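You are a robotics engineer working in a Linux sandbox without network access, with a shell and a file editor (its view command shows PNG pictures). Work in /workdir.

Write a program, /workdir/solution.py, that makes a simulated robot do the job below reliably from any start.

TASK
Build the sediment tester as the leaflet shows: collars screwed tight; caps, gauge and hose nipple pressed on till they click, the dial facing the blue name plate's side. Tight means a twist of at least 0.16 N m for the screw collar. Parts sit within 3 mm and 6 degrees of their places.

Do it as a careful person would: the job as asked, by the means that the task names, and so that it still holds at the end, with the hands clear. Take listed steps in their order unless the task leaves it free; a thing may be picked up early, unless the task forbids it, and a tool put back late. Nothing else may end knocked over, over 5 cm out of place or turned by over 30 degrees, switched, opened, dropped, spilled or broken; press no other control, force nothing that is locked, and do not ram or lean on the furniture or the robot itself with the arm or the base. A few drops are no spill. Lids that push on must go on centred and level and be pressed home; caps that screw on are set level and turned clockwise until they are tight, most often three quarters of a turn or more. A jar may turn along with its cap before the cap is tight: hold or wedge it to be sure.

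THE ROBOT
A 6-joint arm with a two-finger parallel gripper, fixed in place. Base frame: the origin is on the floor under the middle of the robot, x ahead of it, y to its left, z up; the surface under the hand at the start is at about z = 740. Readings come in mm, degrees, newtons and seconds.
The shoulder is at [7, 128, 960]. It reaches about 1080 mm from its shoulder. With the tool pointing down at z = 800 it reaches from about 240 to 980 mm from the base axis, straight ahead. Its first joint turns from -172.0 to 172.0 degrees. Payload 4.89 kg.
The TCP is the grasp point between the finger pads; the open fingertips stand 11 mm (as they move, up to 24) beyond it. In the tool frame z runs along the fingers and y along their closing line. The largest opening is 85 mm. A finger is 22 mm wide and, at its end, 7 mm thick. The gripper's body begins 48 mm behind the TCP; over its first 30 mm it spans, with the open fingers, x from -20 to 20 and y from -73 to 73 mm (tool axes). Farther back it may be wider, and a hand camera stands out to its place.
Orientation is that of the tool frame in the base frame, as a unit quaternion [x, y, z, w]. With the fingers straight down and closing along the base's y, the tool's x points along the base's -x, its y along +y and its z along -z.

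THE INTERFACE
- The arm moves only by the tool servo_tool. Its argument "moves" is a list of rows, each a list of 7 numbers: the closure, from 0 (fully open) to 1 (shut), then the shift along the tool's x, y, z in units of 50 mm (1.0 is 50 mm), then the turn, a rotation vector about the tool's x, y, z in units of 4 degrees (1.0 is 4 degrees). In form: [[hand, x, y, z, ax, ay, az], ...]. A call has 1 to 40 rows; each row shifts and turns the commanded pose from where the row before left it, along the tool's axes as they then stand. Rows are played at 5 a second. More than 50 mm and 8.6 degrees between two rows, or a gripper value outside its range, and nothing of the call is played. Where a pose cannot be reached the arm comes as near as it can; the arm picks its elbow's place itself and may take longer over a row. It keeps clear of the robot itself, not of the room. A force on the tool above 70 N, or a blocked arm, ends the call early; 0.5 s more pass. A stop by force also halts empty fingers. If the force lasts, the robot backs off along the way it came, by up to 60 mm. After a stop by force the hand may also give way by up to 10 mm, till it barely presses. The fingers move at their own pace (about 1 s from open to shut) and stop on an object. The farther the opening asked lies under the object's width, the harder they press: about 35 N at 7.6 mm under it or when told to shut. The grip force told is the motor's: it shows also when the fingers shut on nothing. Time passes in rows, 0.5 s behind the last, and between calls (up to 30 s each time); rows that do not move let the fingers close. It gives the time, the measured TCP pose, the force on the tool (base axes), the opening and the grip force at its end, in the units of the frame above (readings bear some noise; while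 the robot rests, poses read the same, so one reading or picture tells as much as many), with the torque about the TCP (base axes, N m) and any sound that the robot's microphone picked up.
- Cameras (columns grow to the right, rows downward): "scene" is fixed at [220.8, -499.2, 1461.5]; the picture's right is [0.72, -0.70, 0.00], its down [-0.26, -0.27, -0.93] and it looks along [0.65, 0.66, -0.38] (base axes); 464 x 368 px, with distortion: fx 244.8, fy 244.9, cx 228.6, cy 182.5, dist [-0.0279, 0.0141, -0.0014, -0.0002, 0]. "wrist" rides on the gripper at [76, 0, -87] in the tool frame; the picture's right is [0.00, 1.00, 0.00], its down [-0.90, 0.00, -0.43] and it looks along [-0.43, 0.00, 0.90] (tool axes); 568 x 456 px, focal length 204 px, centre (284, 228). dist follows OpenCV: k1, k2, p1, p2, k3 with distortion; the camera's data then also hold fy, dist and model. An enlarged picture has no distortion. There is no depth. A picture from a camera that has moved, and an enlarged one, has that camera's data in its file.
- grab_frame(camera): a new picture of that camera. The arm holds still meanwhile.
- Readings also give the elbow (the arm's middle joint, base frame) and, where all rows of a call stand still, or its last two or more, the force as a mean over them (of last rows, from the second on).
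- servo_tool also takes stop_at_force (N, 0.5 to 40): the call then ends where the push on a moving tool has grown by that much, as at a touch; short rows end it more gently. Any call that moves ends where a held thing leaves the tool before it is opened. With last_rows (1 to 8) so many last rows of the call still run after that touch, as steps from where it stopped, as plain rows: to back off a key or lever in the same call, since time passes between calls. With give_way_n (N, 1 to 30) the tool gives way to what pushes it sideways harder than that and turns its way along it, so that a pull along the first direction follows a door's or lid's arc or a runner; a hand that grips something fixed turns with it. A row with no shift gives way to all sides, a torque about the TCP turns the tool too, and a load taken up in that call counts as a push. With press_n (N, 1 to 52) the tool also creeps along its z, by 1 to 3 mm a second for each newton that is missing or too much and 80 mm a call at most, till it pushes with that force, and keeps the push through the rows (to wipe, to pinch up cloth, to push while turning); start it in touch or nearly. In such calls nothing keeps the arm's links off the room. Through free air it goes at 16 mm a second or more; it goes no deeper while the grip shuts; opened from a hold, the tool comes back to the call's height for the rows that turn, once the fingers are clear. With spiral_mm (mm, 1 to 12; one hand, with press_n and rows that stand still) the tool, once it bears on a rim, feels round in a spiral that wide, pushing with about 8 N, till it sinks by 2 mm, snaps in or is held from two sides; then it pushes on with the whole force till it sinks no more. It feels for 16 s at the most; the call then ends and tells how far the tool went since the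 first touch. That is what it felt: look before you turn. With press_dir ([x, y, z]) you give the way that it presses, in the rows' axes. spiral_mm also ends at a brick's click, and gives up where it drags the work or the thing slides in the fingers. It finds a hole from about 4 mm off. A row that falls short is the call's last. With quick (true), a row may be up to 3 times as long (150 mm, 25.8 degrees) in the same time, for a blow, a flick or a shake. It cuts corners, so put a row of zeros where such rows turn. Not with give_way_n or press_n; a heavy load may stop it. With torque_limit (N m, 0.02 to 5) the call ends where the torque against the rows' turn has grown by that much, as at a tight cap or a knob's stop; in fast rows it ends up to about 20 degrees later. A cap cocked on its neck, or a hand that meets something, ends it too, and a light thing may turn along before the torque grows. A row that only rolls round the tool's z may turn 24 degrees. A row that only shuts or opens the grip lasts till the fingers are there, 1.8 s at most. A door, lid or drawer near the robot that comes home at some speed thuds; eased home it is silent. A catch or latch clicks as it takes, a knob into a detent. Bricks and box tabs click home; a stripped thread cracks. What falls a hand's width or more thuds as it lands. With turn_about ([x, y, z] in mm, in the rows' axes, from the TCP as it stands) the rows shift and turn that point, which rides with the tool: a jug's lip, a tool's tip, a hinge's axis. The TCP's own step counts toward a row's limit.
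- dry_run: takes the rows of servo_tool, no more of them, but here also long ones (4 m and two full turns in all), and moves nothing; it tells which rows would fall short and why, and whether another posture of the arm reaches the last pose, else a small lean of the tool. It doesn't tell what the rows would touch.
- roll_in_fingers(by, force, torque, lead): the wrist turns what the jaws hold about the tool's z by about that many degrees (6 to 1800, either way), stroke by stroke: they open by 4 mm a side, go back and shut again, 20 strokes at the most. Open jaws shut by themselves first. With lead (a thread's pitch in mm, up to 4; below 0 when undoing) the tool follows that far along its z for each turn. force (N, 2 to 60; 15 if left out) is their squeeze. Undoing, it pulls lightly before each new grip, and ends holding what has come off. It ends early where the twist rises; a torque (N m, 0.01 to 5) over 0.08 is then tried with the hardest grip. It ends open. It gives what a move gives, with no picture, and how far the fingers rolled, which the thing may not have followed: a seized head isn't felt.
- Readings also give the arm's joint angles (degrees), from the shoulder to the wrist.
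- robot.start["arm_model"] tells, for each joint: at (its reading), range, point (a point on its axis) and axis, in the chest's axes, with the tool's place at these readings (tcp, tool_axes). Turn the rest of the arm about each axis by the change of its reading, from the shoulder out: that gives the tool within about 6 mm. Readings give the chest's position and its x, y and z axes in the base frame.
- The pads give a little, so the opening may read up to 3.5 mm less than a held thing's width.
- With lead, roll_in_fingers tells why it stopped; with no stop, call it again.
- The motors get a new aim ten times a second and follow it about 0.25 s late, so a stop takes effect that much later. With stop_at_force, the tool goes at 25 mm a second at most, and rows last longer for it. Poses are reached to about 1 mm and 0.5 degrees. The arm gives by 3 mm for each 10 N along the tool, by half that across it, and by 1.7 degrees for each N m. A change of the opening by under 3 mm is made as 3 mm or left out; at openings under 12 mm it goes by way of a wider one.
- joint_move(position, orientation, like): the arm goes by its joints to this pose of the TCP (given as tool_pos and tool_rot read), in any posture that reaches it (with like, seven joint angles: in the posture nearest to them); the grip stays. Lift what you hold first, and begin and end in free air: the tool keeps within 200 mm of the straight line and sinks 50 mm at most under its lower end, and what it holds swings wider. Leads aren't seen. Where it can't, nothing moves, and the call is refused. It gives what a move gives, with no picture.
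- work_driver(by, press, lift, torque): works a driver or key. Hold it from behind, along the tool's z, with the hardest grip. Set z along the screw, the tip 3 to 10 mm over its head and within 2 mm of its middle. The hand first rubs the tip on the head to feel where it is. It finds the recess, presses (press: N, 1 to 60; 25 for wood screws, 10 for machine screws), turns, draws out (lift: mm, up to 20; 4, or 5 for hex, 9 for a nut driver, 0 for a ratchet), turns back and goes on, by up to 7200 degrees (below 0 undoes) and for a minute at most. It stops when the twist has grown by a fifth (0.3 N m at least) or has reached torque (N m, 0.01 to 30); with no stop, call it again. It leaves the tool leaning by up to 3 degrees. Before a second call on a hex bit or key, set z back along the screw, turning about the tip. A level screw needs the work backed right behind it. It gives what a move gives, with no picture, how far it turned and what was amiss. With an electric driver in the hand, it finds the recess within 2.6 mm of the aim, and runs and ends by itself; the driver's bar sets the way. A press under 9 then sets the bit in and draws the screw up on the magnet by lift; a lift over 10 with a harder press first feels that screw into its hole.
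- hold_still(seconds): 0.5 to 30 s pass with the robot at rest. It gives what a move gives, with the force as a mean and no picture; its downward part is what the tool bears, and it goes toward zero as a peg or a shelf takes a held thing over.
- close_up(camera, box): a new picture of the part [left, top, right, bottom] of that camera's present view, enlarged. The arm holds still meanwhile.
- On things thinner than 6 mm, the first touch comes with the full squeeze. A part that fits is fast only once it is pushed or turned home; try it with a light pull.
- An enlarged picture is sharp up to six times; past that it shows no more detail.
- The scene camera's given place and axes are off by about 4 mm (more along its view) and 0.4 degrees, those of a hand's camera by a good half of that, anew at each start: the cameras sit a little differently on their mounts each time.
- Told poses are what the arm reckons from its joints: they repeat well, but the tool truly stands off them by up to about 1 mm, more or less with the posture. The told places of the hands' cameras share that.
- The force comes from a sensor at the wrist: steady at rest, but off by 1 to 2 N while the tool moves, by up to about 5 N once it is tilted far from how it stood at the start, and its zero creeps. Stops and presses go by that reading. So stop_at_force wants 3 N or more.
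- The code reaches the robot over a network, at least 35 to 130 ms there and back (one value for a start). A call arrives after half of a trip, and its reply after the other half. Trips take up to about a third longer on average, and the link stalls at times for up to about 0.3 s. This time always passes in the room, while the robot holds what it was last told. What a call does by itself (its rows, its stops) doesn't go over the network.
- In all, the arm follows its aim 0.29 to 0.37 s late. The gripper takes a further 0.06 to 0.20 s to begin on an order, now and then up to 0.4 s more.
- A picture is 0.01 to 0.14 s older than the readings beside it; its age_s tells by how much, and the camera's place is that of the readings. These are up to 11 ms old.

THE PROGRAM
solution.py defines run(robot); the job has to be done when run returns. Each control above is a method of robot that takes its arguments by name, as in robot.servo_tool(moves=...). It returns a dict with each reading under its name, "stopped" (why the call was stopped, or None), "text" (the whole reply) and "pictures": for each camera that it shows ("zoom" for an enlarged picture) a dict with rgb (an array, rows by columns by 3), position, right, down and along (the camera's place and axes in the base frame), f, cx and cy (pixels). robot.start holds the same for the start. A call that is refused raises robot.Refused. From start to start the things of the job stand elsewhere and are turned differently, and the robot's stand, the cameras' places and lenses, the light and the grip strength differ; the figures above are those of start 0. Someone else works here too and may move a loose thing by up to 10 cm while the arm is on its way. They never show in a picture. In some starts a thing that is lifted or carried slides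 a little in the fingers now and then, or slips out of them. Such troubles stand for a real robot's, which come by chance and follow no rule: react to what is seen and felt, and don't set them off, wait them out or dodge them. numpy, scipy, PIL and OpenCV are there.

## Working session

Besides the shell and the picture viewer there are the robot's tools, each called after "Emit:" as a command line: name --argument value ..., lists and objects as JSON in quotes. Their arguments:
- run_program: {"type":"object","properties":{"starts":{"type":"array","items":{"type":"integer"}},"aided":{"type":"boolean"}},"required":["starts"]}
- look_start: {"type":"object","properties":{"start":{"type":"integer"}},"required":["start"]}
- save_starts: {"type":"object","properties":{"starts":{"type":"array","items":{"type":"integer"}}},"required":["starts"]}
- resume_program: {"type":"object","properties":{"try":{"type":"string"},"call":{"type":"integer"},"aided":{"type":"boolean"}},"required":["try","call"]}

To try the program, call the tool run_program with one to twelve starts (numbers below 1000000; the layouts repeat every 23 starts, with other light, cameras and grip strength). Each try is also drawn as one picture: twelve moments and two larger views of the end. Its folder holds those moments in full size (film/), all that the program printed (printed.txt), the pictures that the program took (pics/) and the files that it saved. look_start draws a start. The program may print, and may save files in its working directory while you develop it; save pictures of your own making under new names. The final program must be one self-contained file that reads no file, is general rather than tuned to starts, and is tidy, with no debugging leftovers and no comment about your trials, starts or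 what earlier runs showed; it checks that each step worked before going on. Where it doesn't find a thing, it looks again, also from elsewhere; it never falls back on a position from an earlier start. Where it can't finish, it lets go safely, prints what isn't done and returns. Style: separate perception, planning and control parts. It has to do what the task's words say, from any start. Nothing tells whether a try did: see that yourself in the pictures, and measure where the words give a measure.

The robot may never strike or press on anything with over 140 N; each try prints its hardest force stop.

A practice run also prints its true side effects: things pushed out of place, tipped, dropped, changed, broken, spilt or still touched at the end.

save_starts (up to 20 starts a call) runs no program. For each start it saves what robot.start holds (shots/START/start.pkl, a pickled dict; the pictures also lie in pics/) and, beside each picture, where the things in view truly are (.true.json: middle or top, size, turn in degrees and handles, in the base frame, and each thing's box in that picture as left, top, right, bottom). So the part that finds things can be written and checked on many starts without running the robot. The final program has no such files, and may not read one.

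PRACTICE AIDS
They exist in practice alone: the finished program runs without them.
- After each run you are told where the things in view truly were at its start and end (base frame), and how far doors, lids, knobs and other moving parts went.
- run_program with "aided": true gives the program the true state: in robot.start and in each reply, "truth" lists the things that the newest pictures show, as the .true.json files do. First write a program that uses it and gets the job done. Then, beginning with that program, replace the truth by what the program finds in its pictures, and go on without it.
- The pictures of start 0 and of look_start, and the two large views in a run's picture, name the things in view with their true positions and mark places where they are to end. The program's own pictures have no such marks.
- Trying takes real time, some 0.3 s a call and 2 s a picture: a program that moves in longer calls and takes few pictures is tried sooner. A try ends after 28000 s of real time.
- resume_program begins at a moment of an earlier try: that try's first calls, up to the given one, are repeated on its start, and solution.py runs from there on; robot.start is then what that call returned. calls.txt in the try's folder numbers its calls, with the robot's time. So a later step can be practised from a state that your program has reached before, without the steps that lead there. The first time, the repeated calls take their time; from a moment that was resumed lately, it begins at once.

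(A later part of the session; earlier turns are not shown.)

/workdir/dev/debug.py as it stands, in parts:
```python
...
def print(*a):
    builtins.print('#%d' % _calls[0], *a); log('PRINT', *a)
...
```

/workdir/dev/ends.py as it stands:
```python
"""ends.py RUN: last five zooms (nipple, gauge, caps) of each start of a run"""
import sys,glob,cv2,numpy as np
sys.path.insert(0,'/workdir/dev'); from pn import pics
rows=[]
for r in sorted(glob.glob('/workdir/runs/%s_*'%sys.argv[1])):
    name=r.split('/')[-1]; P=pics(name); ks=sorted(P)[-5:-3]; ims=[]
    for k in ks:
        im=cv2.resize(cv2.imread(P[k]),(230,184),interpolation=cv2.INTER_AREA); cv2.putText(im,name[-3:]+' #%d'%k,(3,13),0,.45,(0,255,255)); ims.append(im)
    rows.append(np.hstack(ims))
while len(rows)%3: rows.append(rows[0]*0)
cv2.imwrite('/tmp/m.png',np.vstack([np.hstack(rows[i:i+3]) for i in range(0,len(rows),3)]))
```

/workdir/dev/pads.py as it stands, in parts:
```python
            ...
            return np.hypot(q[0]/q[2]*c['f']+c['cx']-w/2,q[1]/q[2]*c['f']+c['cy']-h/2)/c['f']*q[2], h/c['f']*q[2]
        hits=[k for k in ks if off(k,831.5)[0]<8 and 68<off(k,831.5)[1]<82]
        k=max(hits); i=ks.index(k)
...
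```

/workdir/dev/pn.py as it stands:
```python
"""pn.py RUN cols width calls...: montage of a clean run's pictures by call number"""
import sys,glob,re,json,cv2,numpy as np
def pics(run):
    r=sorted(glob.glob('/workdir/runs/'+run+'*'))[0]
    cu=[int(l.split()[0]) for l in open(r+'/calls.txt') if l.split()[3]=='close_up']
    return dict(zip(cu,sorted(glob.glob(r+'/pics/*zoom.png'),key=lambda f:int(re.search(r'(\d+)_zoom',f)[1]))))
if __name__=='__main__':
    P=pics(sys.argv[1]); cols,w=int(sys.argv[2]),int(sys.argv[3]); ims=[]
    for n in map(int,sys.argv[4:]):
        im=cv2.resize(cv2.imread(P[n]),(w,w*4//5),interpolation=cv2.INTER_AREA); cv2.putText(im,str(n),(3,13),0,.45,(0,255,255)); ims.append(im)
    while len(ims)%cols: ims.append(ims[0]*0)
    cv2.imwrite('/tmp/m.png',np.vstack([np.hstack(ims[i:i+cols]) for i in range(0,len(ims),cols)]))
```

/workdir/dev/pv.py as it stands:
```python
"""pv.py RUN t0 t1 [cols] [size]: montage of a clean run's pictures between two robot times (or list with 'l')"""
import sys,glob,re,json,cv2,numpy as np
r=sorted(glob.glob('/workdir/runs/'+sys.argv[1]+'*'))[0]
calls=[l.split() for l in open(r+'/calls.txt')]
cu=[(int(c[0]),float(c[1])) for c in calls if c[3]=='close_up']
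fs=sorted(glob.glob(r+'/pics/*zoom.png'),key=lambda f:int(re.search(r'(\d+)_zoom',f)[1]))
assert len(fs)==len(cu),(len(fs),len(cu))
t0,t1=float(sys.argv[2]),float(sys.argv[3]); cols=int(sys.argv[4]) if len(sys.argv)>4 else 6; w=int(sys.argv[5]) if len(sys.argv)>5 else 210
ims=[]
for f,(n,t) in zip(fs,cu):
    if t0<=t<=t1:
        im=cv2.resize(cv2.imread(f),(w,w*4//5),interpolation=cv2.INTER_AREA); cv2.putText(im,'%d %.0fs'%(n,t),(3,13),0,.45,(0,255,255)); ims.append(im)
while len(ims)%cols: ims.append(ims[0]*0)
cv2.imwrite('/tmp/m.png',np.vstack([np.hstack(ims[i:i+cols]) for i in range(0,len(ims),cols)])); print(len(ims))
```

View /tmp/m1.png

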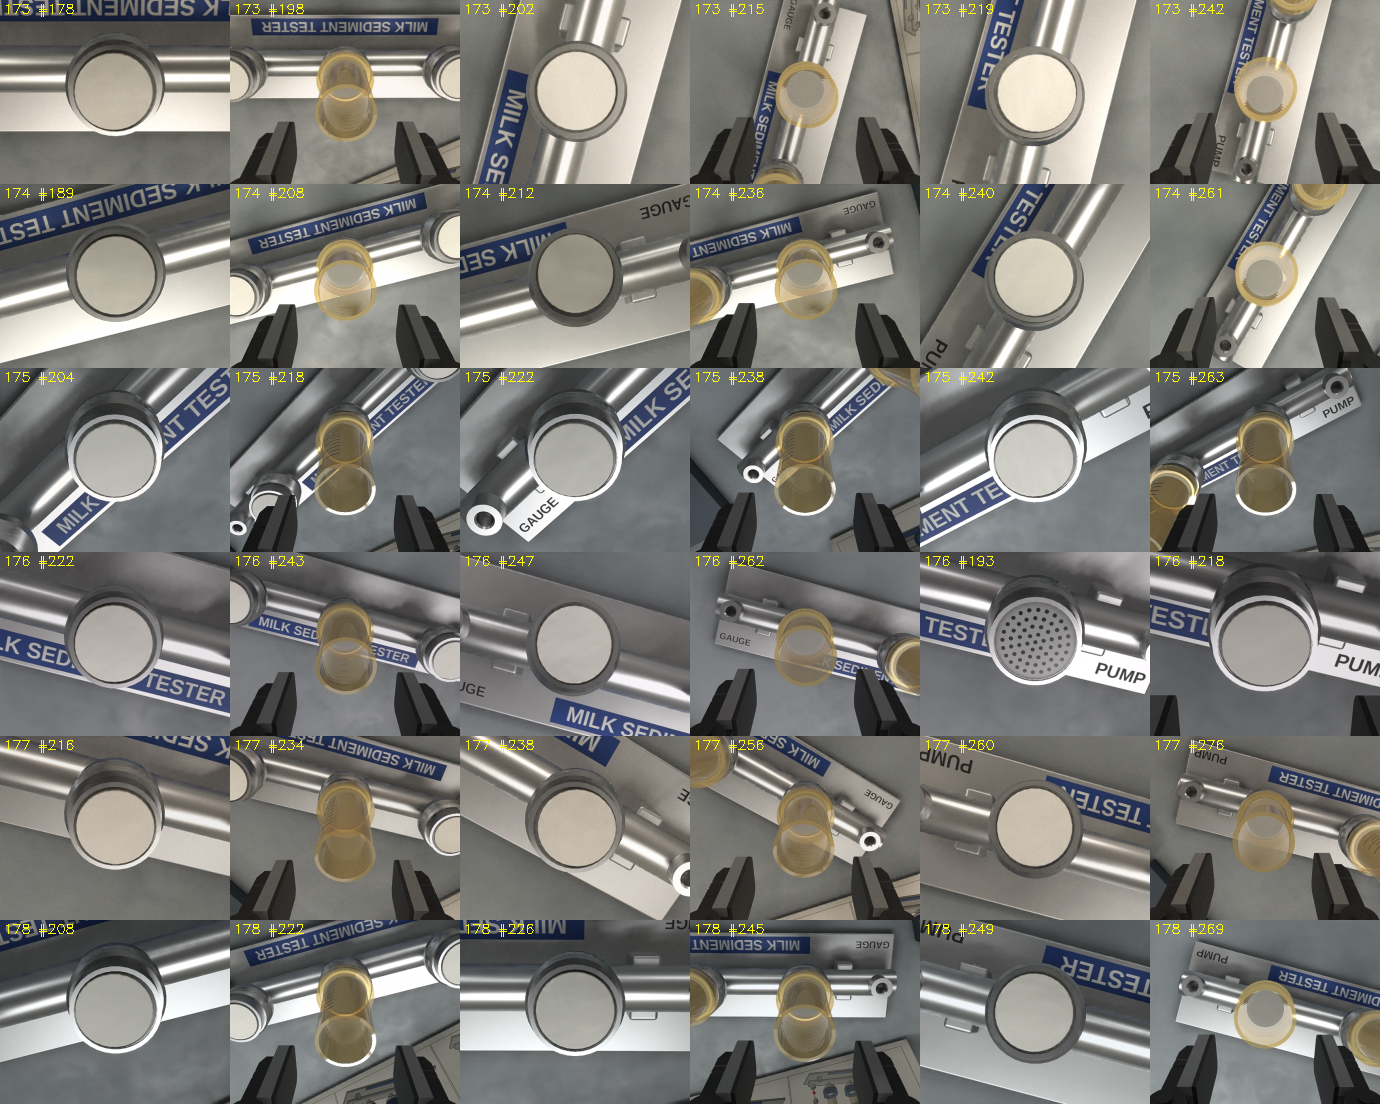

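View /tmp/m2.png

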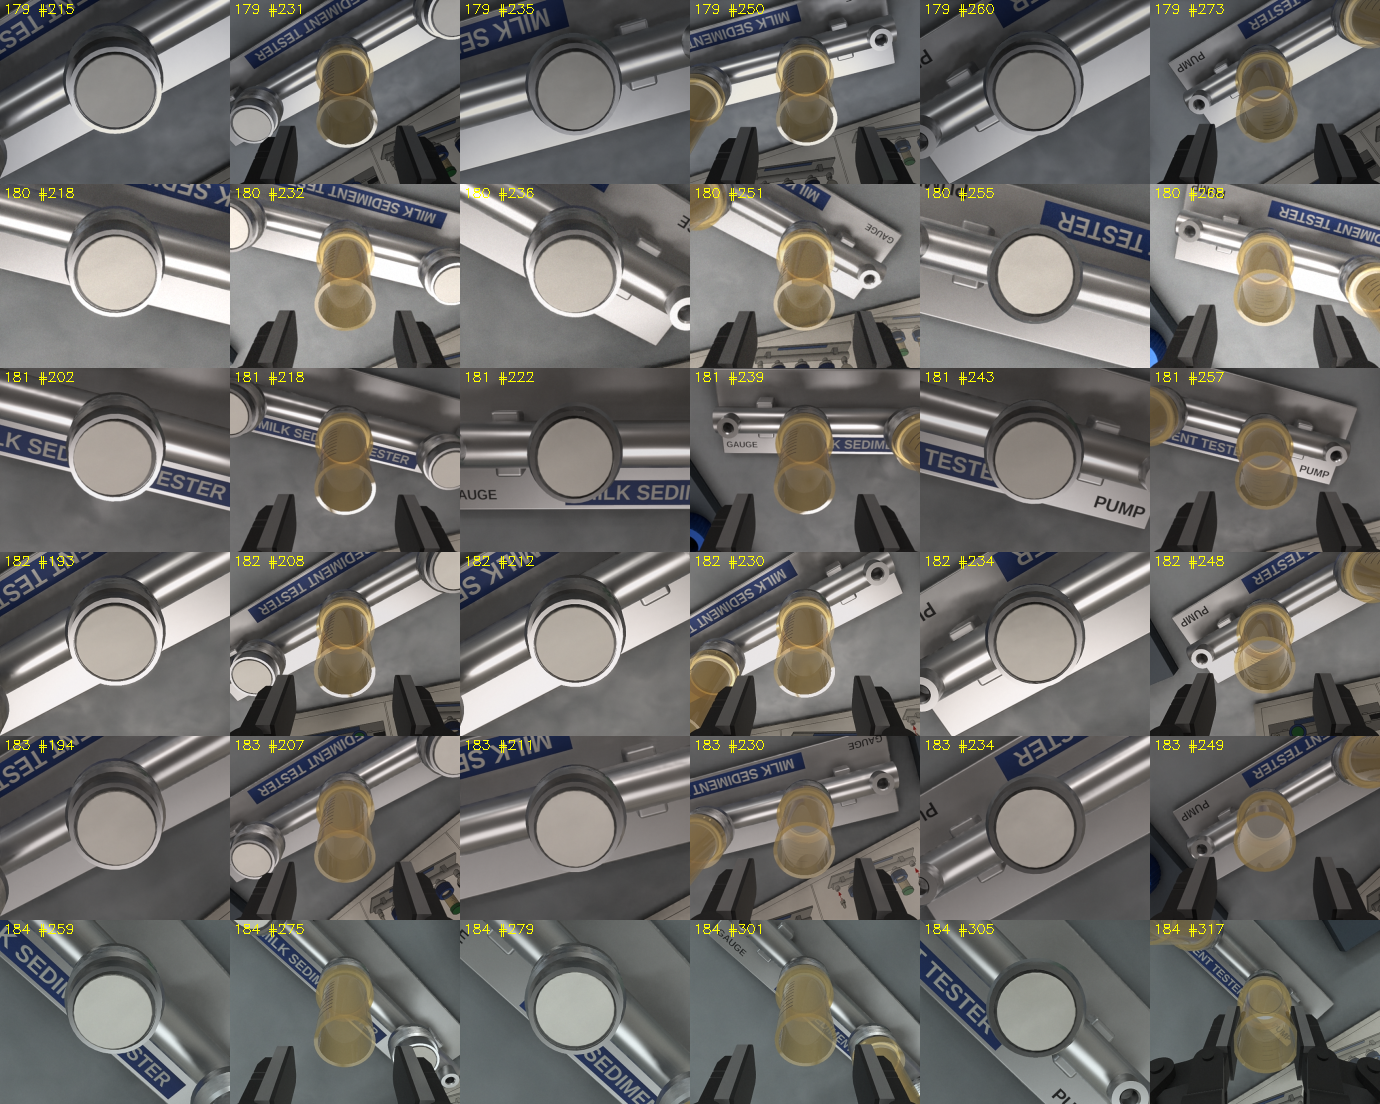

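```bash
cd /workdir && for s in 173 174 175 176 177 178 179 180 181 182 183 184; do echo $s $(grep hold_still runs/057_start$s/calls.txt | tr '\n' ';'); done; python3 - <<'E'
import sys; sys.path.insert(0,'dev')
from pn import pics
for s,a,b in ((176,260,295),(184,300,335)):
    print(s,[k for k in sorted(pics('057_start%d'%s)) if a<=k<=b])
E
```

```text
173
174
175
176
177 426 790.9 s hold_still;581 1106.0 s hold_still;
178
179
180
181
182
183 514 968.1 s hold_still;
184 132 221.6 s hold_still;
176 [262, 264, 266, 268, 274, 279, 281, 283, 289]
184 [301, 303, 305, 308, 315, 317, 322, 324, 326, 332]
```

```bash
cd /workdir && python3 dev/pn.py 057_start176 6 230 264 266 268 274 279 281 && cp /tmp/m.png /tmp/a.png && python3 dev/pn.py 057_start184 6 230 305 308 315 317 322 324 && cp /tmp/m.png /tmp/b.png && python3 dev/pv.py 057_start184 205 262 6 230 && cp /tmp/m.png /tmp/c.png && python3 dev/pv.py 057_start177 1085 1150 6 230 && cp /tmp/m.png /tmp/d.png && python3 -c "
import cv2,numpy as np
cv2.imwrite('/tmp/m.png',np.vstack([cv2.imread('/tmp/%s.png'%c) for c in 'abcd']))"
```

```text
12
12
```

View /tmp/m.png

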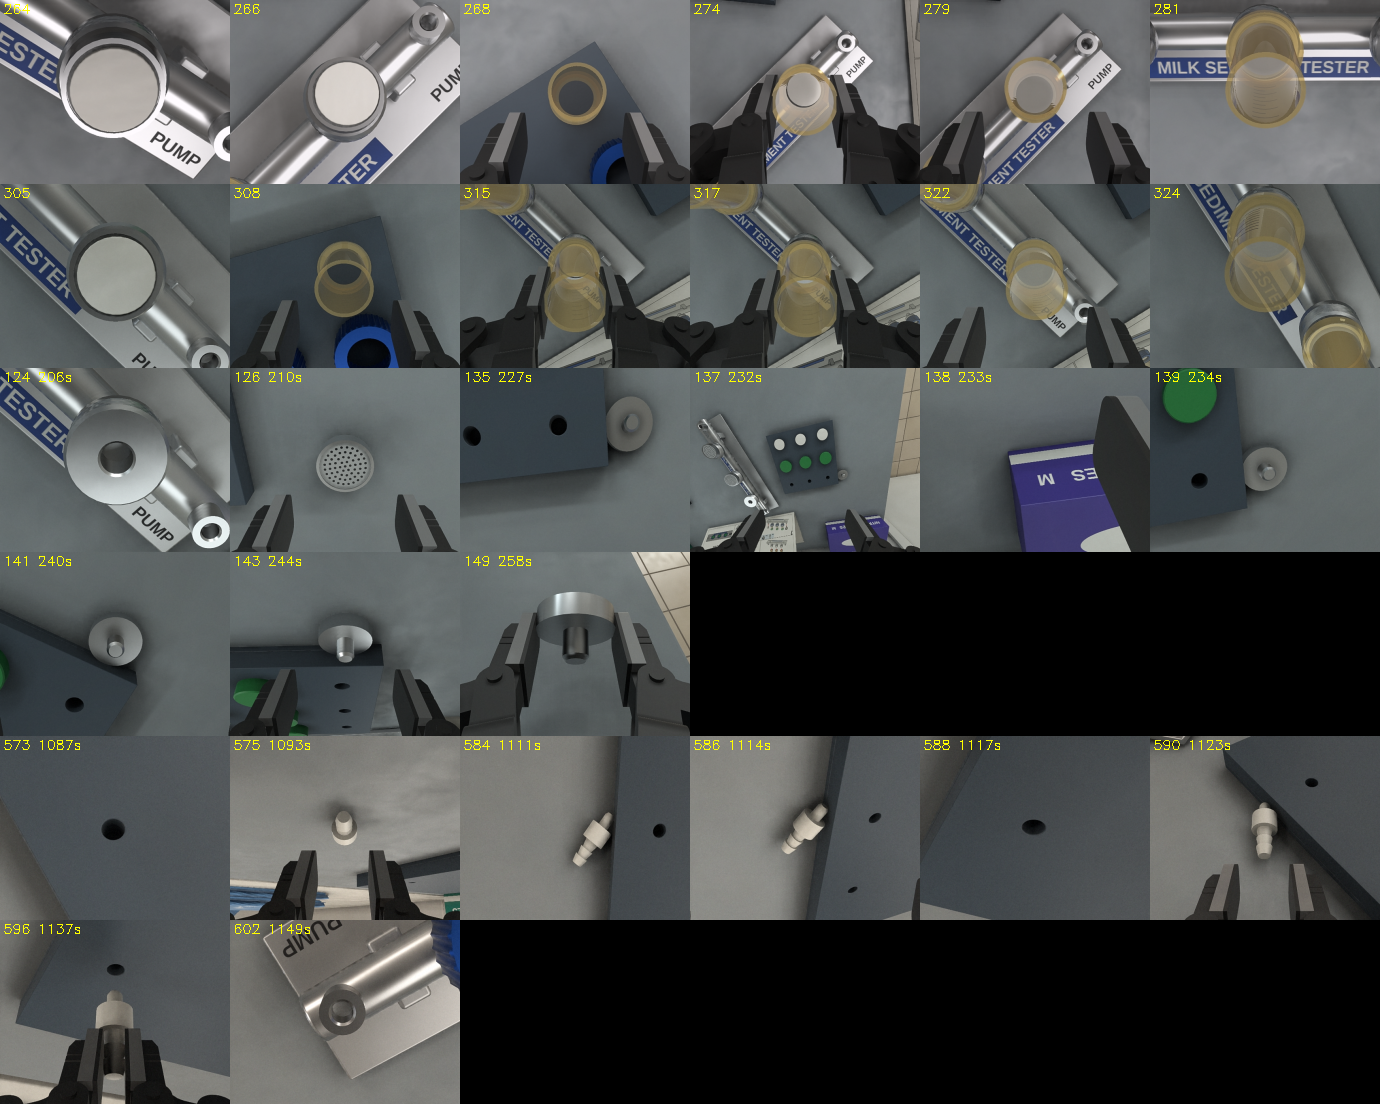

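```bash
cd /workdir && python3 dev/pv.py 057_start177 775 830 8 172 && cp /tmp/m.png /tmp/a.png && python3 dev/pv.py 057_start183 955 1010 8 172 && cp /tmp/m.png /tmp/b.png && python3 -c "
import cv2,numpy as np
cv2.imwrite('/tmp/m.png',np.vstack([cv2.imread('/tmp/%s.png'%c) for c in 'ab']))"; cmp solution.py dev/clean_057.py && echo same
```

```text
16
8
same
```

View /tmp/m.png

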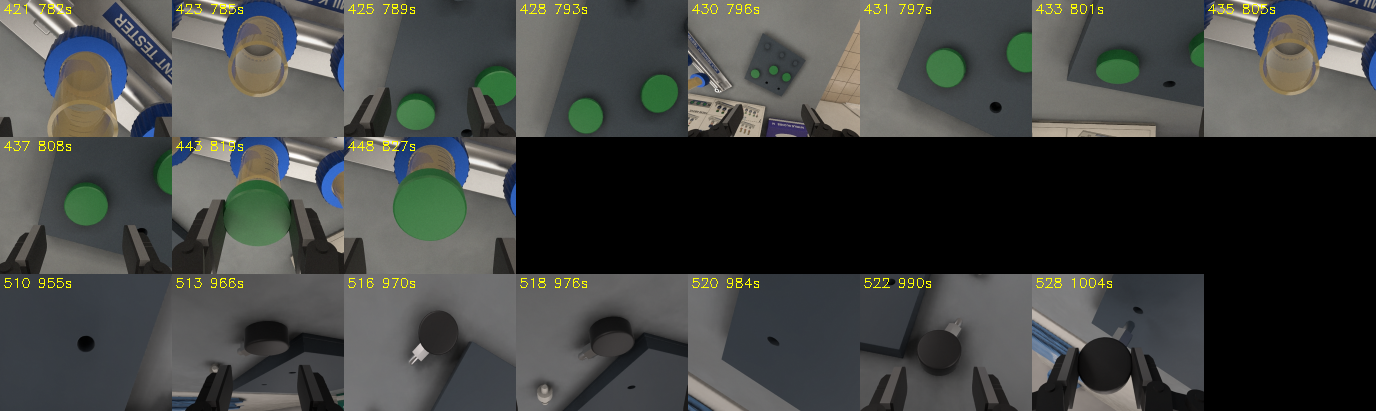

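Emit:
run_program --starts '[185,186,187,188,189,190,191,192,193,194,195]' --aided false

```text
start 185: the program ran to its end; ended at 1388 s after 739 calls; force stops 0; side effects: none; picture: runs/058_start185/film.png
truly, at the start (base frame, mm): tester manifold middle [728.0, 233.0, 780.0], turned -135.0 degrees; pad support middle [514.0, 658.0, 752.0], turned 3.0 degrees; cotton pad middle [327.0, 507.0, 771.0], turned -46.0 degrees; filter funnel middle [924.0, 146.0, 797.0], turned -45.0 degrees; pad support middle [539.0, 569.0, 752.0], turned 41.0 degrees; cotton pad middle [374.0, 459.0, 771.0], turned -46.0 degrees; filter funnel middle [984.0, 86.0, 797.0], turned -45.0 degrees; pad support middle [572.0, 467.0, 752.0], turned -117.0 degrees; cotton pad middle [422.0, 410.0, 771.0], turned -46.0 degrees; filter funnel middle [1044.0, 26.0, 797.0], turned -45.0 degrees; screw collar middle [873.0, 95.0, 774.0], turned -45.0 degrees; dust cap middle [378.0, 558.0, 766.0], turned -46.0 degrees; screw collar middle [933.0, 35.0, 774.0], turned -45.0 degrees; dust cap middle [426.0, 509.0, 766.0], turned -46.0 degrees; screw collar middle [993.0, -25.0, 774.0], turned -45.0 degrees; dust cap middle [473.0, 461.0, 766.0], turned -46.0 degrees
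truly, at the end (base frame, mm): tester manifold middle [728.0, 232.0, 780.0], turned -135.0 degrees; filter funnel middle [728.0, 232.0, 863.0], turned 92.0 degrees; filter funnel middle [792.0, 295.0, 863.0], turned 66.0 degrees; filter funnel middle [664.0, 169.0, 863.0], turned -26.0 degrees; screw collar middle [728.0, 232.0, 826.0], turned -68.0 degrees; dust cap middle [664.0, 169.0, 899.0], turned -76.0 degrees; screw collar middle [792.0, 295.0, 826.0], turned -44.0 degrees; dust cap middle [792.0, 295.0, 899.0], turned -76.0 degrees; screw collar middle [664.0, 168.0, 826.0], turned 104.0 degrees; dust cap middle [728.0, 232.0, 899.0], turned -61.0 degrees; vacuum gauge middle [840.0, 343.0, 818.0], turned -136.0 degrees; hose nipple middle [616.0, 120.0, 810.0], turned 155.0 degrees; leaflet middle [937.0, 452.0, 873.0], turned -46.0 degrees; funnel board middle [933.0, 35.0, 750.0], turned -45.0 degrees
vacuum gauge: it is no longer where it was
vacuum gauge: it is no longer where it was
The tester is built.

start 186: the program ran to its end; ended at 1167 s after 588 calls; force stops 0; side effects: none; picture: runs/058_start186/film.png
truly, at the start (base frame, mm): tester manifold middle [559.0, 346.0, 780.0], turned 57.0 degrees; pad support middle [353.0, 721.0, 752.0], turned 79.0 degrees; cotton pad middle [259.0, 533.0, 771.0], turned -49.0 degrees; filter funnel middle [818.0, 182.0, 797.0], turned -45.0 degrees; pad support middle [412.0, 575.0, 758.0], turned -49.0 degrees; cotton pad middle [303.0, 481.0, 771.0], turned -49.0 degrees; filter funnel middle [878.0, 122.0, 797.0], turned -45.0 degrees; pad support middle [509.0, 555.0, 752.0], turned 73.0 degrees; cotton pad middle [347.0, 430.0, 771.0], turned -49.0 degrees; filter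 funnel middle [938.0, 62.0, 797.0], turned -45.0 degrees; screw collar middle [767.0, 131.0, 774.0], turned -45.0 degrees; dust cap middle [314.0, 580.0, 766.0], turned -49.0 degrees; screw collar middle [827.0, 71.0, 774.0], turned -45.0 degrees; dust cap middle [358.0, 528.0, 766.0], turned -49.0 degrees; screw collar middle [887.0, 11.0, 774.0], turned -45.0 degrees; dust cap middle [402.0, 477.0, 766.0], turned -49.0 degrees
truly, at the end (base frame, mm): tester manifold middle [559.0, 346.0, 780.0], turned 57.0 degrees; filter funnel middle [560.0, 347.0, 863.0], turned -33.0 degrees; filter funnel middle [510.0, 272.0, 863.0], turned -33.0 degrees; filter funnel middle [609.0, 422.0, 863.0], turned 87.0 degrees; screw collar middle [559.0, 346.0, 826.0], turned -32.0 degrees; dust cap middle [609.0, 422.0, 899.0], turned -82.0 degrees; screw collar middle [510.0, 271.0, 826.0], turned -15.0 degrees; dust cap middle [510.0, 272.0, 899.0], turned -83.0 degrees; screw collar middle [608.0, 422.0, 826.0], turned -3.0 degrees; dust cap middle [560.0, 347.0, 900.0], turned -82.0 degrees; vacuum gauge middle [472.0, 213.0, 818.0], turned 57.0 degrees; hose nipple middle [645.0, 479.0, 810.0], turned 41.0 degrees; leaflet middle [809.0, 527.0, 873.0], turned -45.0 degrees; pad board middle [358.0, 528.0, 755.0], turned -49.0 degrees
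pad support: the fingers do not close on it
The tester is built.

start 187: the program ran to its end; ended at 1258 s after 631 calls; force stops 0; side effects: none; picture: runs/058_start187/film.png
truly, at the start (base frame, mm): tester manifold middle [732.0, 296.0, 780.0], turned -109.0 degrees; pad support middle [421.0, 741.0, 752.0], turned -179.0 degrees; cotton pad middle [377.0, 561.0, 771.0], turned -45.0 degrees; filter funnel middle [924.0, 217.0, 797.0], turned -45.0 degrees; pad support middle [527.0, 615.0, 758.0], turned -45.0 degrees; cotton pad middle [425.0, 513.0, 771.0], turned -45.0 degrees; filter funnel middle [984.0, 157.0, 797.0], turned -45.0 degrees; pad support middle [575.0, 567.0, 758.0], turned -45.0 degrees; cotton pad middle [473.0, 465.0, 771.0], turned -45.0 degrees; filter funnel middle [1044.0, 97.0, 797.0], turned -45.0 degrees; screw collar middle [873.0, 166.0, 774.0], turned -45.0 degrees; dust cap middle [428.0, 612.0, 766.0], turned -45.0 degrees; screw collar middle [933.0, 106.0, 774.0], turned -45.0 degrees; dust cap middle [476.0, 564.0, 766.0], turned -45.0 degrees; screw collar middle [993.0, 46.0, 774.0], turned -45.0 degrees; dust cap middle [524.0, 516.0, 766.0], turned -45.0 degrees
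truly, at the end (base frame, mm): tester manifold middle [732.0, 296.0, 780.0], turned -109.0 degrees; filter funnel middle [731.0, 296.0, 863.0], turned 28.0 degrees; filter funnel middle [761.0, 381.0, 863.0], turned 71.0 degrees; filter funnel middle [704.0, 211.0, 863.0], turned 60.0 degrees; screw collar middle [732.0, 296.0, 825.0], turned -105.0 degrees; dust cap middle [704.0, 211.0, 899.0], turned -79.0 degrees; screw collar middle [761.0, 381.0, 826.0], turned -17.0 degrees; dust cap middle [761.0, 381.0, 899.0], turned -79.0 degrees; screw collar middle [703.0, 211.0, 826.0], turned 168.0 degrees; dust cap middle [731.0, 296.0, 899.0], turned -64.0 degrees; vacuum gauge middle [783.0, 446.0, 818.0], turned -109.0 degrees; hose nipple middle [681.0, 146.0, 810.0], turned 145.0 degrees; leaflet middle [866.0, 583.0, 873.0], turned -46.0 degrees; funnel board middle [933.0, 106.0, 750.0], turned -45.0 degrees
filter funnel: it is no longer where it was
The tester is built.

start 188: the program ran to its end; ended at 1226 s after 619 calls; force stops 0; side effects: none; picture: runs/058_start188/film.png
truly, at the start (base frame, mm): tester manifold middle [685.0, 211.0, 780.0], turned 0.0 degrees; pad support middle [509.0, 581.0, 752.0], turned 70.0 degrees; cotton pad middle [350.0, 382.0, 771.0], turned -33.0 degrees; filter funnel middle [955.0, 17.0, 797.0], turned -55.0 degrees; pad support middle [486.0, 465.0, 758.0], turned -33.0 degrees; cotton pad middle [407.0, 345.0, 771.0], turned -33.0 degrees; filter funnel middle [1004.0, -52.0, 797.0], turned -55.0 degrees; pad support middle [568.0, 479.0, 752.0], turned 113.0 degrees; cotton pad middle [464.0, 308.0, 771.0], turned -33.0 degrees; filter funnel middle [1054.0, -121.0, 797.0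], turned -55.0 degrees; screw collar middle [896.0, -24.0, 774.0], turned -55.0 degrees; dust cap middle [389.0, 442.0, 766.0], turned -33.0 degrees; screw collar middle [946.0, -94.0, 774.0], turned -55.0 degrees; dust cap middle [446.0, 405.0, 766.0], turned -33.0 degrees; screw collar middle [995.0, -163.0, 774.0], turned -55.0 degrees; dust cap middle [504.0, 368.0, 766.0], turned -33.0 degrees
truly, at the end (base frame, mm): tester manifold middle [685.0, 211.0, 780.0], turned 0.0 degrees; filter funnel middle [685.0, 211.0, 863.0], turned -17.0 degrees; filter funnel middle [595.0, 211.0, 863.0], turned 102.0 degrees; filter funnel middle [775.0, 212.0, 863.0], turned -69.0 degrees; screw collar middle [685.0, 211.0, 825.0], turned -68.0 degrees; dust cap middle [775.0, 212.0, 899.0], turned -77.0 degrees; screw collar middle [595.0, 211.0, 826.0], turned 0.0 degrees; dust cap middle [595.0, 211.0, 899.0], turned -48.0 degrees; screw collar middle [775.0, 211.0, 826.0], turned 149.0 degrees; dust cap middle [685.0, 211.0, 899.0], turned -47.0 degrees; vacuum gauge middle [527.0, 211.0, 818.0], turned 0.0 degrees; hose nipple middle [843.0, 212.0, 810.0], turned -97.0 degrees; leaflet middle [912.0, 414.0, 873.0], turned -49.0 degrees
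The tester is built.

start 189: the program ran to its end; ended at 1229 s after 641 calls; force stops 0; side effects: none; picture: runs/058_start189/film.png
truly, at the start (base frame, mm): tester manifold middle [698.0, 360.0, 780.0], turned -130.0 degrees; pad support middle [359.0, 762.0, 752.0], turned 103.0 degrees; cotton pad middle [339.0, 598.0, 771.0], turned -45.0 degrees; filter funnel middle [884.0, 264.0, 797.0], turned -44.0 degrees; pad support middle [489.0, 652.0, 758.0], turned -45.0 degrees; cotton pad middle [387.0, 550.0, 771.0], turned -45.0 degrees; filter funnel middle [945.0, 204.0, 797.0], turned -44.0 degrees; pad support middle [590.0, 633.0, 752.0], turned -63.0 degrees; cotton pad middle [436.0, 502.0, 771.0], turned -45.0 degrees; filter funnel middle [1006.0, 145.0, 797.0], turned -44.0 degrees; screw collar middle [834.0, 212.0, 774.0], turned -44.0 degrees; dust cap middle [390.0, 649.0, 766.0], turned -45.0 degrees; screw collar middle [895.0, 153.0, 774.0], turned -44.0 degrees; dust cap middle [438.0, 601.0, 766.0], turned -45.0 degrees; screw collar middle [956.0, 94.0, 774.0], turned -44.0 degrees; dust cap middle [486.0, 553.0, 766.0], turned -45.0 degrees
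truly, at the end (base frame, mm): tester manifold middle [698.0, 360.0, 780.0], turned -130.0 degrees; filter funnel middle [698.0, 361.0, 863.0], turned -71.0 degrees; filter funnel middle [756.0, 429.0, 863.0], turned 73.0 degrees; filter funnel middle [641.0, 291.0, 863.0], turned -148.0 degrees; screw collar middle [698.0, 360.0, 825.0], turned -118.0 degrees; dust cap middle [641.0, 291.0, 899.0], turned -85.0 degrees; screw collar middle [756.0, 429.0, 826.0], turned 4.0 degrees; dust cap middle [756.0, 429.0, 899.0], turned -70.0 degrees; screw collar middle [641.0, 291.0, 826.0], turned 110.0 degrees; dust cap middle [698.0, 361.0, 899.0], turned -70.0 degrees; vacuum gauge middle [799.0, 481.0, 818.0], turned -130.0 degrees; hose nipple middle [597.0, 238.0, 810.0], turned -168.0 degrees; leaflet middle [876.0, 607.0, 873.0], turned -47.0 degrees; funnel board middle [896.0, 152.0, 750.0], turned -45.0 degrees
filter funnel: it is no longer where it was
The tester is built.

start 190: the program ran to its end; ended at 1217 s after 594 calls; force stops 0; side effects: none; picture: runs/058_start190/film.png
truly, at the start (base frame, mm): tester manifold middle [656.0, 372.0, 780.0], turned 31.0 degrees; pad support middle [538.0, 696.0, 752.0], turned 15.0 degrees; cotton pad middle [359.0, 572.0, 771.0], turned -52.0 degrees; filter funnel middle [997.0, 182.0, 797.0], turned -66.0 degrees; pad support middle [515.0, 606.0, 758.0], turned -52.0 degrees; cotton pad middle [400.0, 518.0, 771.0], turned -52.0 degrees; filter funnel middle [1032.0, 104.0, 797.0], turned -66.0 degrees; pad support middle [593.0, 503.0, 752.0], turned 56.0 degrees; cotton pad middle [442.0, 465.0, 771.0], turned -52.0 degrees; filter funnel middle [1067.0, 27.0, 797.0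], turned -66.0 degrees; screw collar middle [931.0, 152.0, 774.0], turned -66.0 degrees; dust cap middle [416.0, 616.0, 766.0], turned -52.0 degrees; screw collar middle [967.0, 75.0, 774.0], turned -66.0 degrees; dust cap middle [458.0, 562.0, 766.0], turned -52.0 degrees; screw collar middle [1002.0, -3.0, 774.0], turned -66.0 degrees; dust cap middle [499.0, 508.0, 766.0], turned -52.0 degrees
truly, at the end (base frame, mm): tester manifold middle [656.0, 372.0, 780.0], turned 31.0 degrees; filter funnel middle [657.0, 372.0, 863.0], turned 96.0 degrees; filter funnel middle [581.0, 325.0, 863.0], turned 116.0 degrees; filter funnel middle [733.0, 417.0, 863.0], turned 28.0 degrees; screw collar middle [656.0, 372.0, 826.0], turned -38.0 degrees; dust cap middle [733.0, 417.0, 899.0], turned -96.0 degrees; screw collar middle [580.0, 325.0, 826.0], turned 117.0 degrees; dust cap middle [581.0, 325.0, 899.0], turned -82.0 degrees; screw collar middle [733.0, 419.0, 826.0], turned 89.0 degrees; dust cap middle [657.0, 372.0, 899.0], turned -66.0 degrees; vacuum gauge middle [522.0, 289.0, 818.0], turned 32.0 degrees; hose nipple middle [791.0, 454.0, 810.0], turned -55.0 degrees; leaflet middle [863.0, 604.0, 873.0], turned -43.0 degrees; pad board middle [458.0, 562.0, 755.0], turned -52.0 degrees
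filter funnel: it is no longer where it was
The tester is built.

start 191: the program ran to its end; ended at 1376 s after 672 calls; force stops 0; side effects: none; picture: runs/058_start191/film.png
truly, at the start (base frame, mm): tester manifold middle [710.0, 360.0, 780.0], turned -36.0 degrees; pad support middle [445.0, 727.0, 752.0], turned -5.0 degrees; cotton pad middle [323.0, 506.0, 771.0], turned -39.0 degrees; filter funnel middle [936.0, 121.0, 797.0], turned -65.0 degrees; pad support middle [466.0, 576.0, 758.0], turned -39.0 degrees; cotton pad middle [376.0, 464.0, 771.0], turned -39.0 degrees; filter funnel middle [972.0, 44.0, 797.0], turned -65.0 degrees; pad support middle [519.0, 534.0, 758.0], turned -39.0 degrees; cotton pad middle [429.0, 421.0, 771.0], turned -39.0 degrees; filter funnel middle [1008.0, -33.0, 797.0], turned -65.0 degrees; screw collar middle [871.0, 91.0, 774.0], turned -65.0 degrees; dust cap middle [368.0, 563.0, 766.0], turned -39.0 degrees; screw collar middle [907.0, 14.0, 774.0], turned -65.0 degrees; dust cap middle [421.0, 520.0, 766.0], turned -39.0 degrees; screw collar middle [943.0, -63.0, 774.0], turned -65.0 degrees; dust cap middle [474.0, 478.0, 766.0], turned -39.0 degrees
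truly, at the end (base frame, mm): tester manifold middle [710.0, 360.0, 780.0], turned -36.0 degrees; filter funnel middle [711.0, 360.0, 863.0], turned 69.0 degrees; filter funnel middle [639.0, 414.0, 863.0], turned -177.0 degrees; filter funnel middle [783.0, 307.0, 863.0], turned 66.0 degrees; screw collar middle [710.0, 360.0, 825.0], turned -130.0 degrees; dust cap middle [783.0, 307.0, 899.0], turned -90.0 degrees; screw collar middle [638.0, 413.0, 825.0], turned -99.0 degrees; dust cap middle [639.0, 414.0, 899.0], turned -51.0 degrees; screw collar middle [783.0, 307.0, 826.0], turned -34.0 degrees; dust cap middle [711.0, 360.0, 899.0], turned -60.0 degrees; vacuum gauge middle [583.0, 454.0, 818.0], turned -36.0 degrees; leaflet middle [854.0, 545.0, 873.0], turned -43.0 degrees
pad support: it is not in the fingers
hose nipple: it is not in the fingers
The tester is built.

start 192: the program ran to its end; ended at 1255 s after 654 calls; force stops 0; side effects: none; picture: runs/058_start192/film.png
truly, at the start (base frame, mm): tester manifold middle [688.0, 338.0, 780.0], turned 103.0 degrees; pad support middle [513.0, 726.0, 752.0], turned 169.0 degrees; cotton pad middle [336.0, 579.0, 771.0], turned -53.0 degrees; filter funnel middle [915.0, 218.0, 797.0], turned -42.0 degrees; pad support middle [493.0, 610.0, 758.0], turned -53.0 degrees; cotton pad middle [377.0, 524.0, 771.0], turned -53.0 degrees; filter funnel middle [979.0, 162.0, 797.0], turned -42.0 degrees; pad support middle [533.0, 555.0, 758.0], turned -53.0 degrees; cotton pad middle [417.0, 469.0, 771.0], turned -53.0 degrees; filter funnel middle [1043.0, 106.0, 797.0], turned -42.0 degrees; screw collar middle [868.0, 164.0, 774.0], turned -42.0 degrees; dust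 cap middle [394.0, 622.0, 766.0], turned -53.0 degrees; screw collar middle [931.0, 108.0, 774.0], turned -42.0 degrees; dust cap middle [435.0, 567.0, 766.0], turned -53.0 degrees; screw collar middle [995.0, 52.0, 774.0], turned -42.0 degrees; dust cap middle [475.0, 512.0, 766.0], turned -53.0 degrees
truly, at the end (base frame, mm): tester manifold middle [688.0, 338.0, 780.0], turned 103.0 degrees; filter funnel middle [689.0, 338.0, 863.0], turned -22.0 degrees; filter funnel middle [708.0, 250.0, 863.0], turned 119.0 degrees; filter funnel middle [668.0, 426.0, 863.0], turned 15.0 degrees; screw collar middle [688.0, 338.0, 825.0], turned -99.0 degrees; dust cap middle [668.0, 426.0, 900.0], turned -85.0 degrees; screw collar middle [709.0, 250.0, 826.0], turned -28.0 degrees; dust cap middle [708.0, 250.0, 899.0], turned -85.0 degrees; screw collar middle [668.0, 426.0, 825.0], turned 58.0 degrees; dust cap middle [689.0, 338.0, 899.0], turned -86.0 degrees; vacuum gauge middle [724.0, 184.0, 818.0], turned 103.0 degrees; leaflet middle [882.0, 552.0, 873.0], turned -39.0 degrees
pad support: it is not in the fingers
The tester is built.

start 193: the program ran to its end; ended at 1269 s after 640 calls; force stops 0; side effects: none; picture: runs/058_start193/film.png
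truly, at the start (base frame, mm): tester manifold middle [711.0, 318.0, 780.0], turned 31.0 degrees; pad support middle [421.0, 660.0, 752.0], turned 109.0 degrees; cotton pad middle [402.0, 450.0, 771.0], turned -40.0 degrees; filter funnel middle [952.0, 176.0, 797.0], turned -49.0 degrees; pad support middle [578.0, 563.0, 752.0], turned 149.0 degrees; cotton pad middle [454.0, 406.0, 771.0], turned -40.0 degrees; filter funnel middle [1007.0, 112.0, 797.0], turned -49.0 degrees; pad support middle [599.0, 471.0, 758.0], turned -40.0 degrees; cotton pad middle [506.0, 362.0, 771.0], turned -40.0 degrees; filter funnel middle [1063.0, 48.0, 797.0], turned -49.0 degrees; screw collar middle [897.0, 129.0, 774.0], turned -49.0 degrees; dust cap middle [449.0, 505.0, 766.0], turned -40.0 degrees; screw collar middle [953.0, 65.0, 774.0], turned -49.0 degrees; dust cap middle [500.0, 461.0, 766.0], turned -40.0 degrees; screw collar middle [1008.0, 1.0, 774.0], turned -49.0 degrees; dust cap middle [552.0, 416.0, 766.0], turned -40.0 degrees
truly, at the end (base frame, mm): tester manifold middle [711.0, 318.0, 780.0], turned 31.0 degrees; filter funnel middle [713.0, 318.0, 863.0], turned 117.0 degrees; filter funnel middle [635.0, 272.0, 863.0], turned 32.0 degrees; filter funnel middle [789.0, 365.0, 863.0], turned 57.0 degrees; screw collar middle [711.0, 318.0, 826.0], turned -29.0 degrees; dust cap middle [789.0, 365.0, 899.0], turned -85.0 degrees; screw collar middle [634.0, 271.0, 825.0], turned 18.0 degrees; dust cap middle [635.0, 272.0, 899.0], turned -54.0 degrees; screw collar middle [788.0, 365.0, 826.0], turned 75.0 degrees; dust cap middle [713.0, 318.0, 899.0], turned -54.0 degrees; vacuum gauge middle [576.0, 236.0, 818.0], turned 31.0 degrees; leaflet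 middle [889.0, 579.0, 873.0], turned -49.0 degrees; pad board middle [500.0, 461.0, 755.0], turned -40.0 degrees
The tester is built.

start 194: the program ran to its end; ended at 1258 s after 632 calls; force stops 0; side effects: none; picture: runs/058_start194/film.png
truly, at the start (base frame, mm): tester manifold middle [667.0, 380.0, 780.0], turned 139.0 degrees; pad support middle [401.0, 706.0, 752.0], turned -164.0 degrees; cotton pad middle [263.0, 561.0, 771.0], turned -45.0 degrees; filter funnel middle [827.0, 197.0, 797.0], turned -40.0 degrees; pad support middle [413.0, 616.0, 758.0], turned -45.0 degrees; cotton pad middle [311.0, 513.0, 771.0], turned -45.0 degrees; filter funnel middle [892.0, 142.0, 797.0], turned -40.0 degrees; pad support middle [461.0, 568.0, 758.0], turned -45.0 degrees; cotton pad middle [360.0, 465.0, 771.0], turned -45.0 degrees; filter funnel middle [956.0, 87.0, 797.0], turned -40.0 degrees; screw collar middle [780.0, 142.0, 774.0], turned -40.0 degrees; dust cap middle [314.0, 612.0, 766.0], turned -45.0 degrees; screw collar middle [845.0, 87.0, 774.0], turned -40.0 degrees; dust cap middle [362.0, 564.0, 766.0], turned -45.0 degrees; screw collar middle [910.0, 32.0, 774.0], turned -40.0 degrees; dust cap middle [410.0, 517.0, 766.0], turned -45.0 degrees
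truly, at the end (base frame, mm): tester manifold middle [667.0, 380.0, 780.0], turned 139.0 degrees; filter funnel middle [667.0, 380.0, 863.0], turned -71.0 degrees; filter funnel middle [736.0, 321.0, 863.0], turned -66.0 degrees; filter funnel middle [600.0, 440.0, 863.0], turned 49.0 degrees; screw collar middle [667.0, 380.0, 826.0], turned -47.0 degrees; dust cap middle [600.0, 440.0, 899.0], turned -99.0 degrees; screw collar middle [735.0, 321.0, 826.0], turned -17.0 degrees; dust cap middle [736.0, 321.0, 899.0], turned -71.0 degrees; screw collar middle [599.0, 439.0, 826.0], turned 6.0 degrees; dust cap middle [667.0, 380.0, 900.0], turned -70.0 degrees; vacuum gauge middle [787.0, 276.0, 818.0], turned 139.0 degrees; hose nipple middle [548.0, 483.0, 810.0], turned -86.0 degrees; leaflet middle [872.0, 477.0, 873.0], turned -49.0 degrees
dust cap: it is not in the fingers
The tester is built.

start 195: the program ran to its end; ended at 1178 s after 611 calls; force stops 0; side effects: none; picture: runs/058_start195/film.png
truly, at the start (base frame, mm): tester manifold middle [661.0, 226.0, 780.0], turned 14.0 degrees; filter funnel middle [917.0, 87.0, 797.0], turned -41.0 degrees; pad support middle [496.0, 516.0, 758.0], turned -58.0 degrees; cotton pad middle [374.0, 439.0, 771.0], turned -58.0 degrees; filter funnel middle [982.0, 32.0, 797.0], turned -41.0 degrees; pad support middle [532.0, 458.0, 758.0], turned -58.0 degrees; cotton pad middle [410.0, 382.0, 771.0], turned -58.0 degrees; filter funnel middle [1046.0, -24.0, 797.0], turned -41.0 degrees; screw collar middle [870.0, 33.0, 774.0], turned -41.0 degrees; dust cap middle [399.0, 535.0, 766.0], turned -58.0 degrees; screw collar middle [934.0, -23.0, 774.0], turned -41.0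 degrees; dust cap middle [435.0, 477.0, 766.0], turned -58.0 degrees; screw collar middle [999.0, -78.0, 774.0], turned -41.0 degrees; dust cap middle [471.0, 420.0, 766.0], turned -58.0 degrees; vacuum gauge middle [692.0, -36.0, 749.0], turned -44.0 degrees; hose nipple middle [752.0, -53.0, 749.0], turned 161.0 degrees
truly, at the end (base frame, mm): tester manifold middle [661.0, 226.0, 780.0], turned 14.0 degrees; filter funnel middle [662.0, 227.0, 863.0], turned -169.0 degrees; filter funnel middle [575.0, 204.0, 863.0], turned 93.0 degrees; filter funnel middle [749.0, 248.0, 863.0], turned 22.0 degrees; screw collar middle [661.0, 226.0, 825.0], turned -58.0 degrees; dust cap middle [749.0, 248.0, 899.0], turned -103.0 degrees; screw collar middle [574.0, 204.0, 826.0], turned -9.0 degrees; dust cap middle [575.0, 204.0, 899.0], turned -89.0 degrees; screw collar middle [749.0, 248.0, 825.0], turned 66.0 degrees; dust cap middle [662.0, 227.0, 899.0], turned -74.0 degrees; vacuum gauge middle [508.0, 187.0, 818.0], turned 14.0 degrees; leaflet middle [857.0, 481.0, 873.0], turned -50.0 degrees
The tester is built.
```

```bash
cd /workdir && python3 dev/ends.py 058 && cp /tmp/m.png /tmp/m0.png; sed -i "s#68<off(k,831.5)\[1\]<82#(68<off(k,831.5)[1]<82 or 95<off(k,831.5)[1]<110 and False)#" dev/pads.py; python3 dev/pads.py 058 185:728,232,-135 186:559,346,57 187:732,296,-109 188:685,211,0 189:698,360,-130 190:656,372,31 && cp /tmp/m.png /tmp/m1.png;  python3 dev/pads.py 058 191:710,360,-36 192:688,338,103 193:711,318,31 194:667,380,139 195:661,226,14 && cp /tmp/m.png /tmp/m2.png; for s in 185 186 187 188 189 190 191 192 193 194 195; do echo $s $(grep hold_still runs/058_start$s/calls.txt | tr '\n' ';'); done
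```

```text
185 569 1053.2 s hold_still;581 1089.7 s hold_still;
186 130 225.3 s hold_still;
187 216 367.8 s hold_still;
188
189 261 439.5 s hold_still;
190 244 436.9 s hold_still;
191 102 171.5 s hold_still;578 1201.5 s hold_still;
192 97 158.2 s hold_still;
193
194 482 923.2 s hold_still;
195
```

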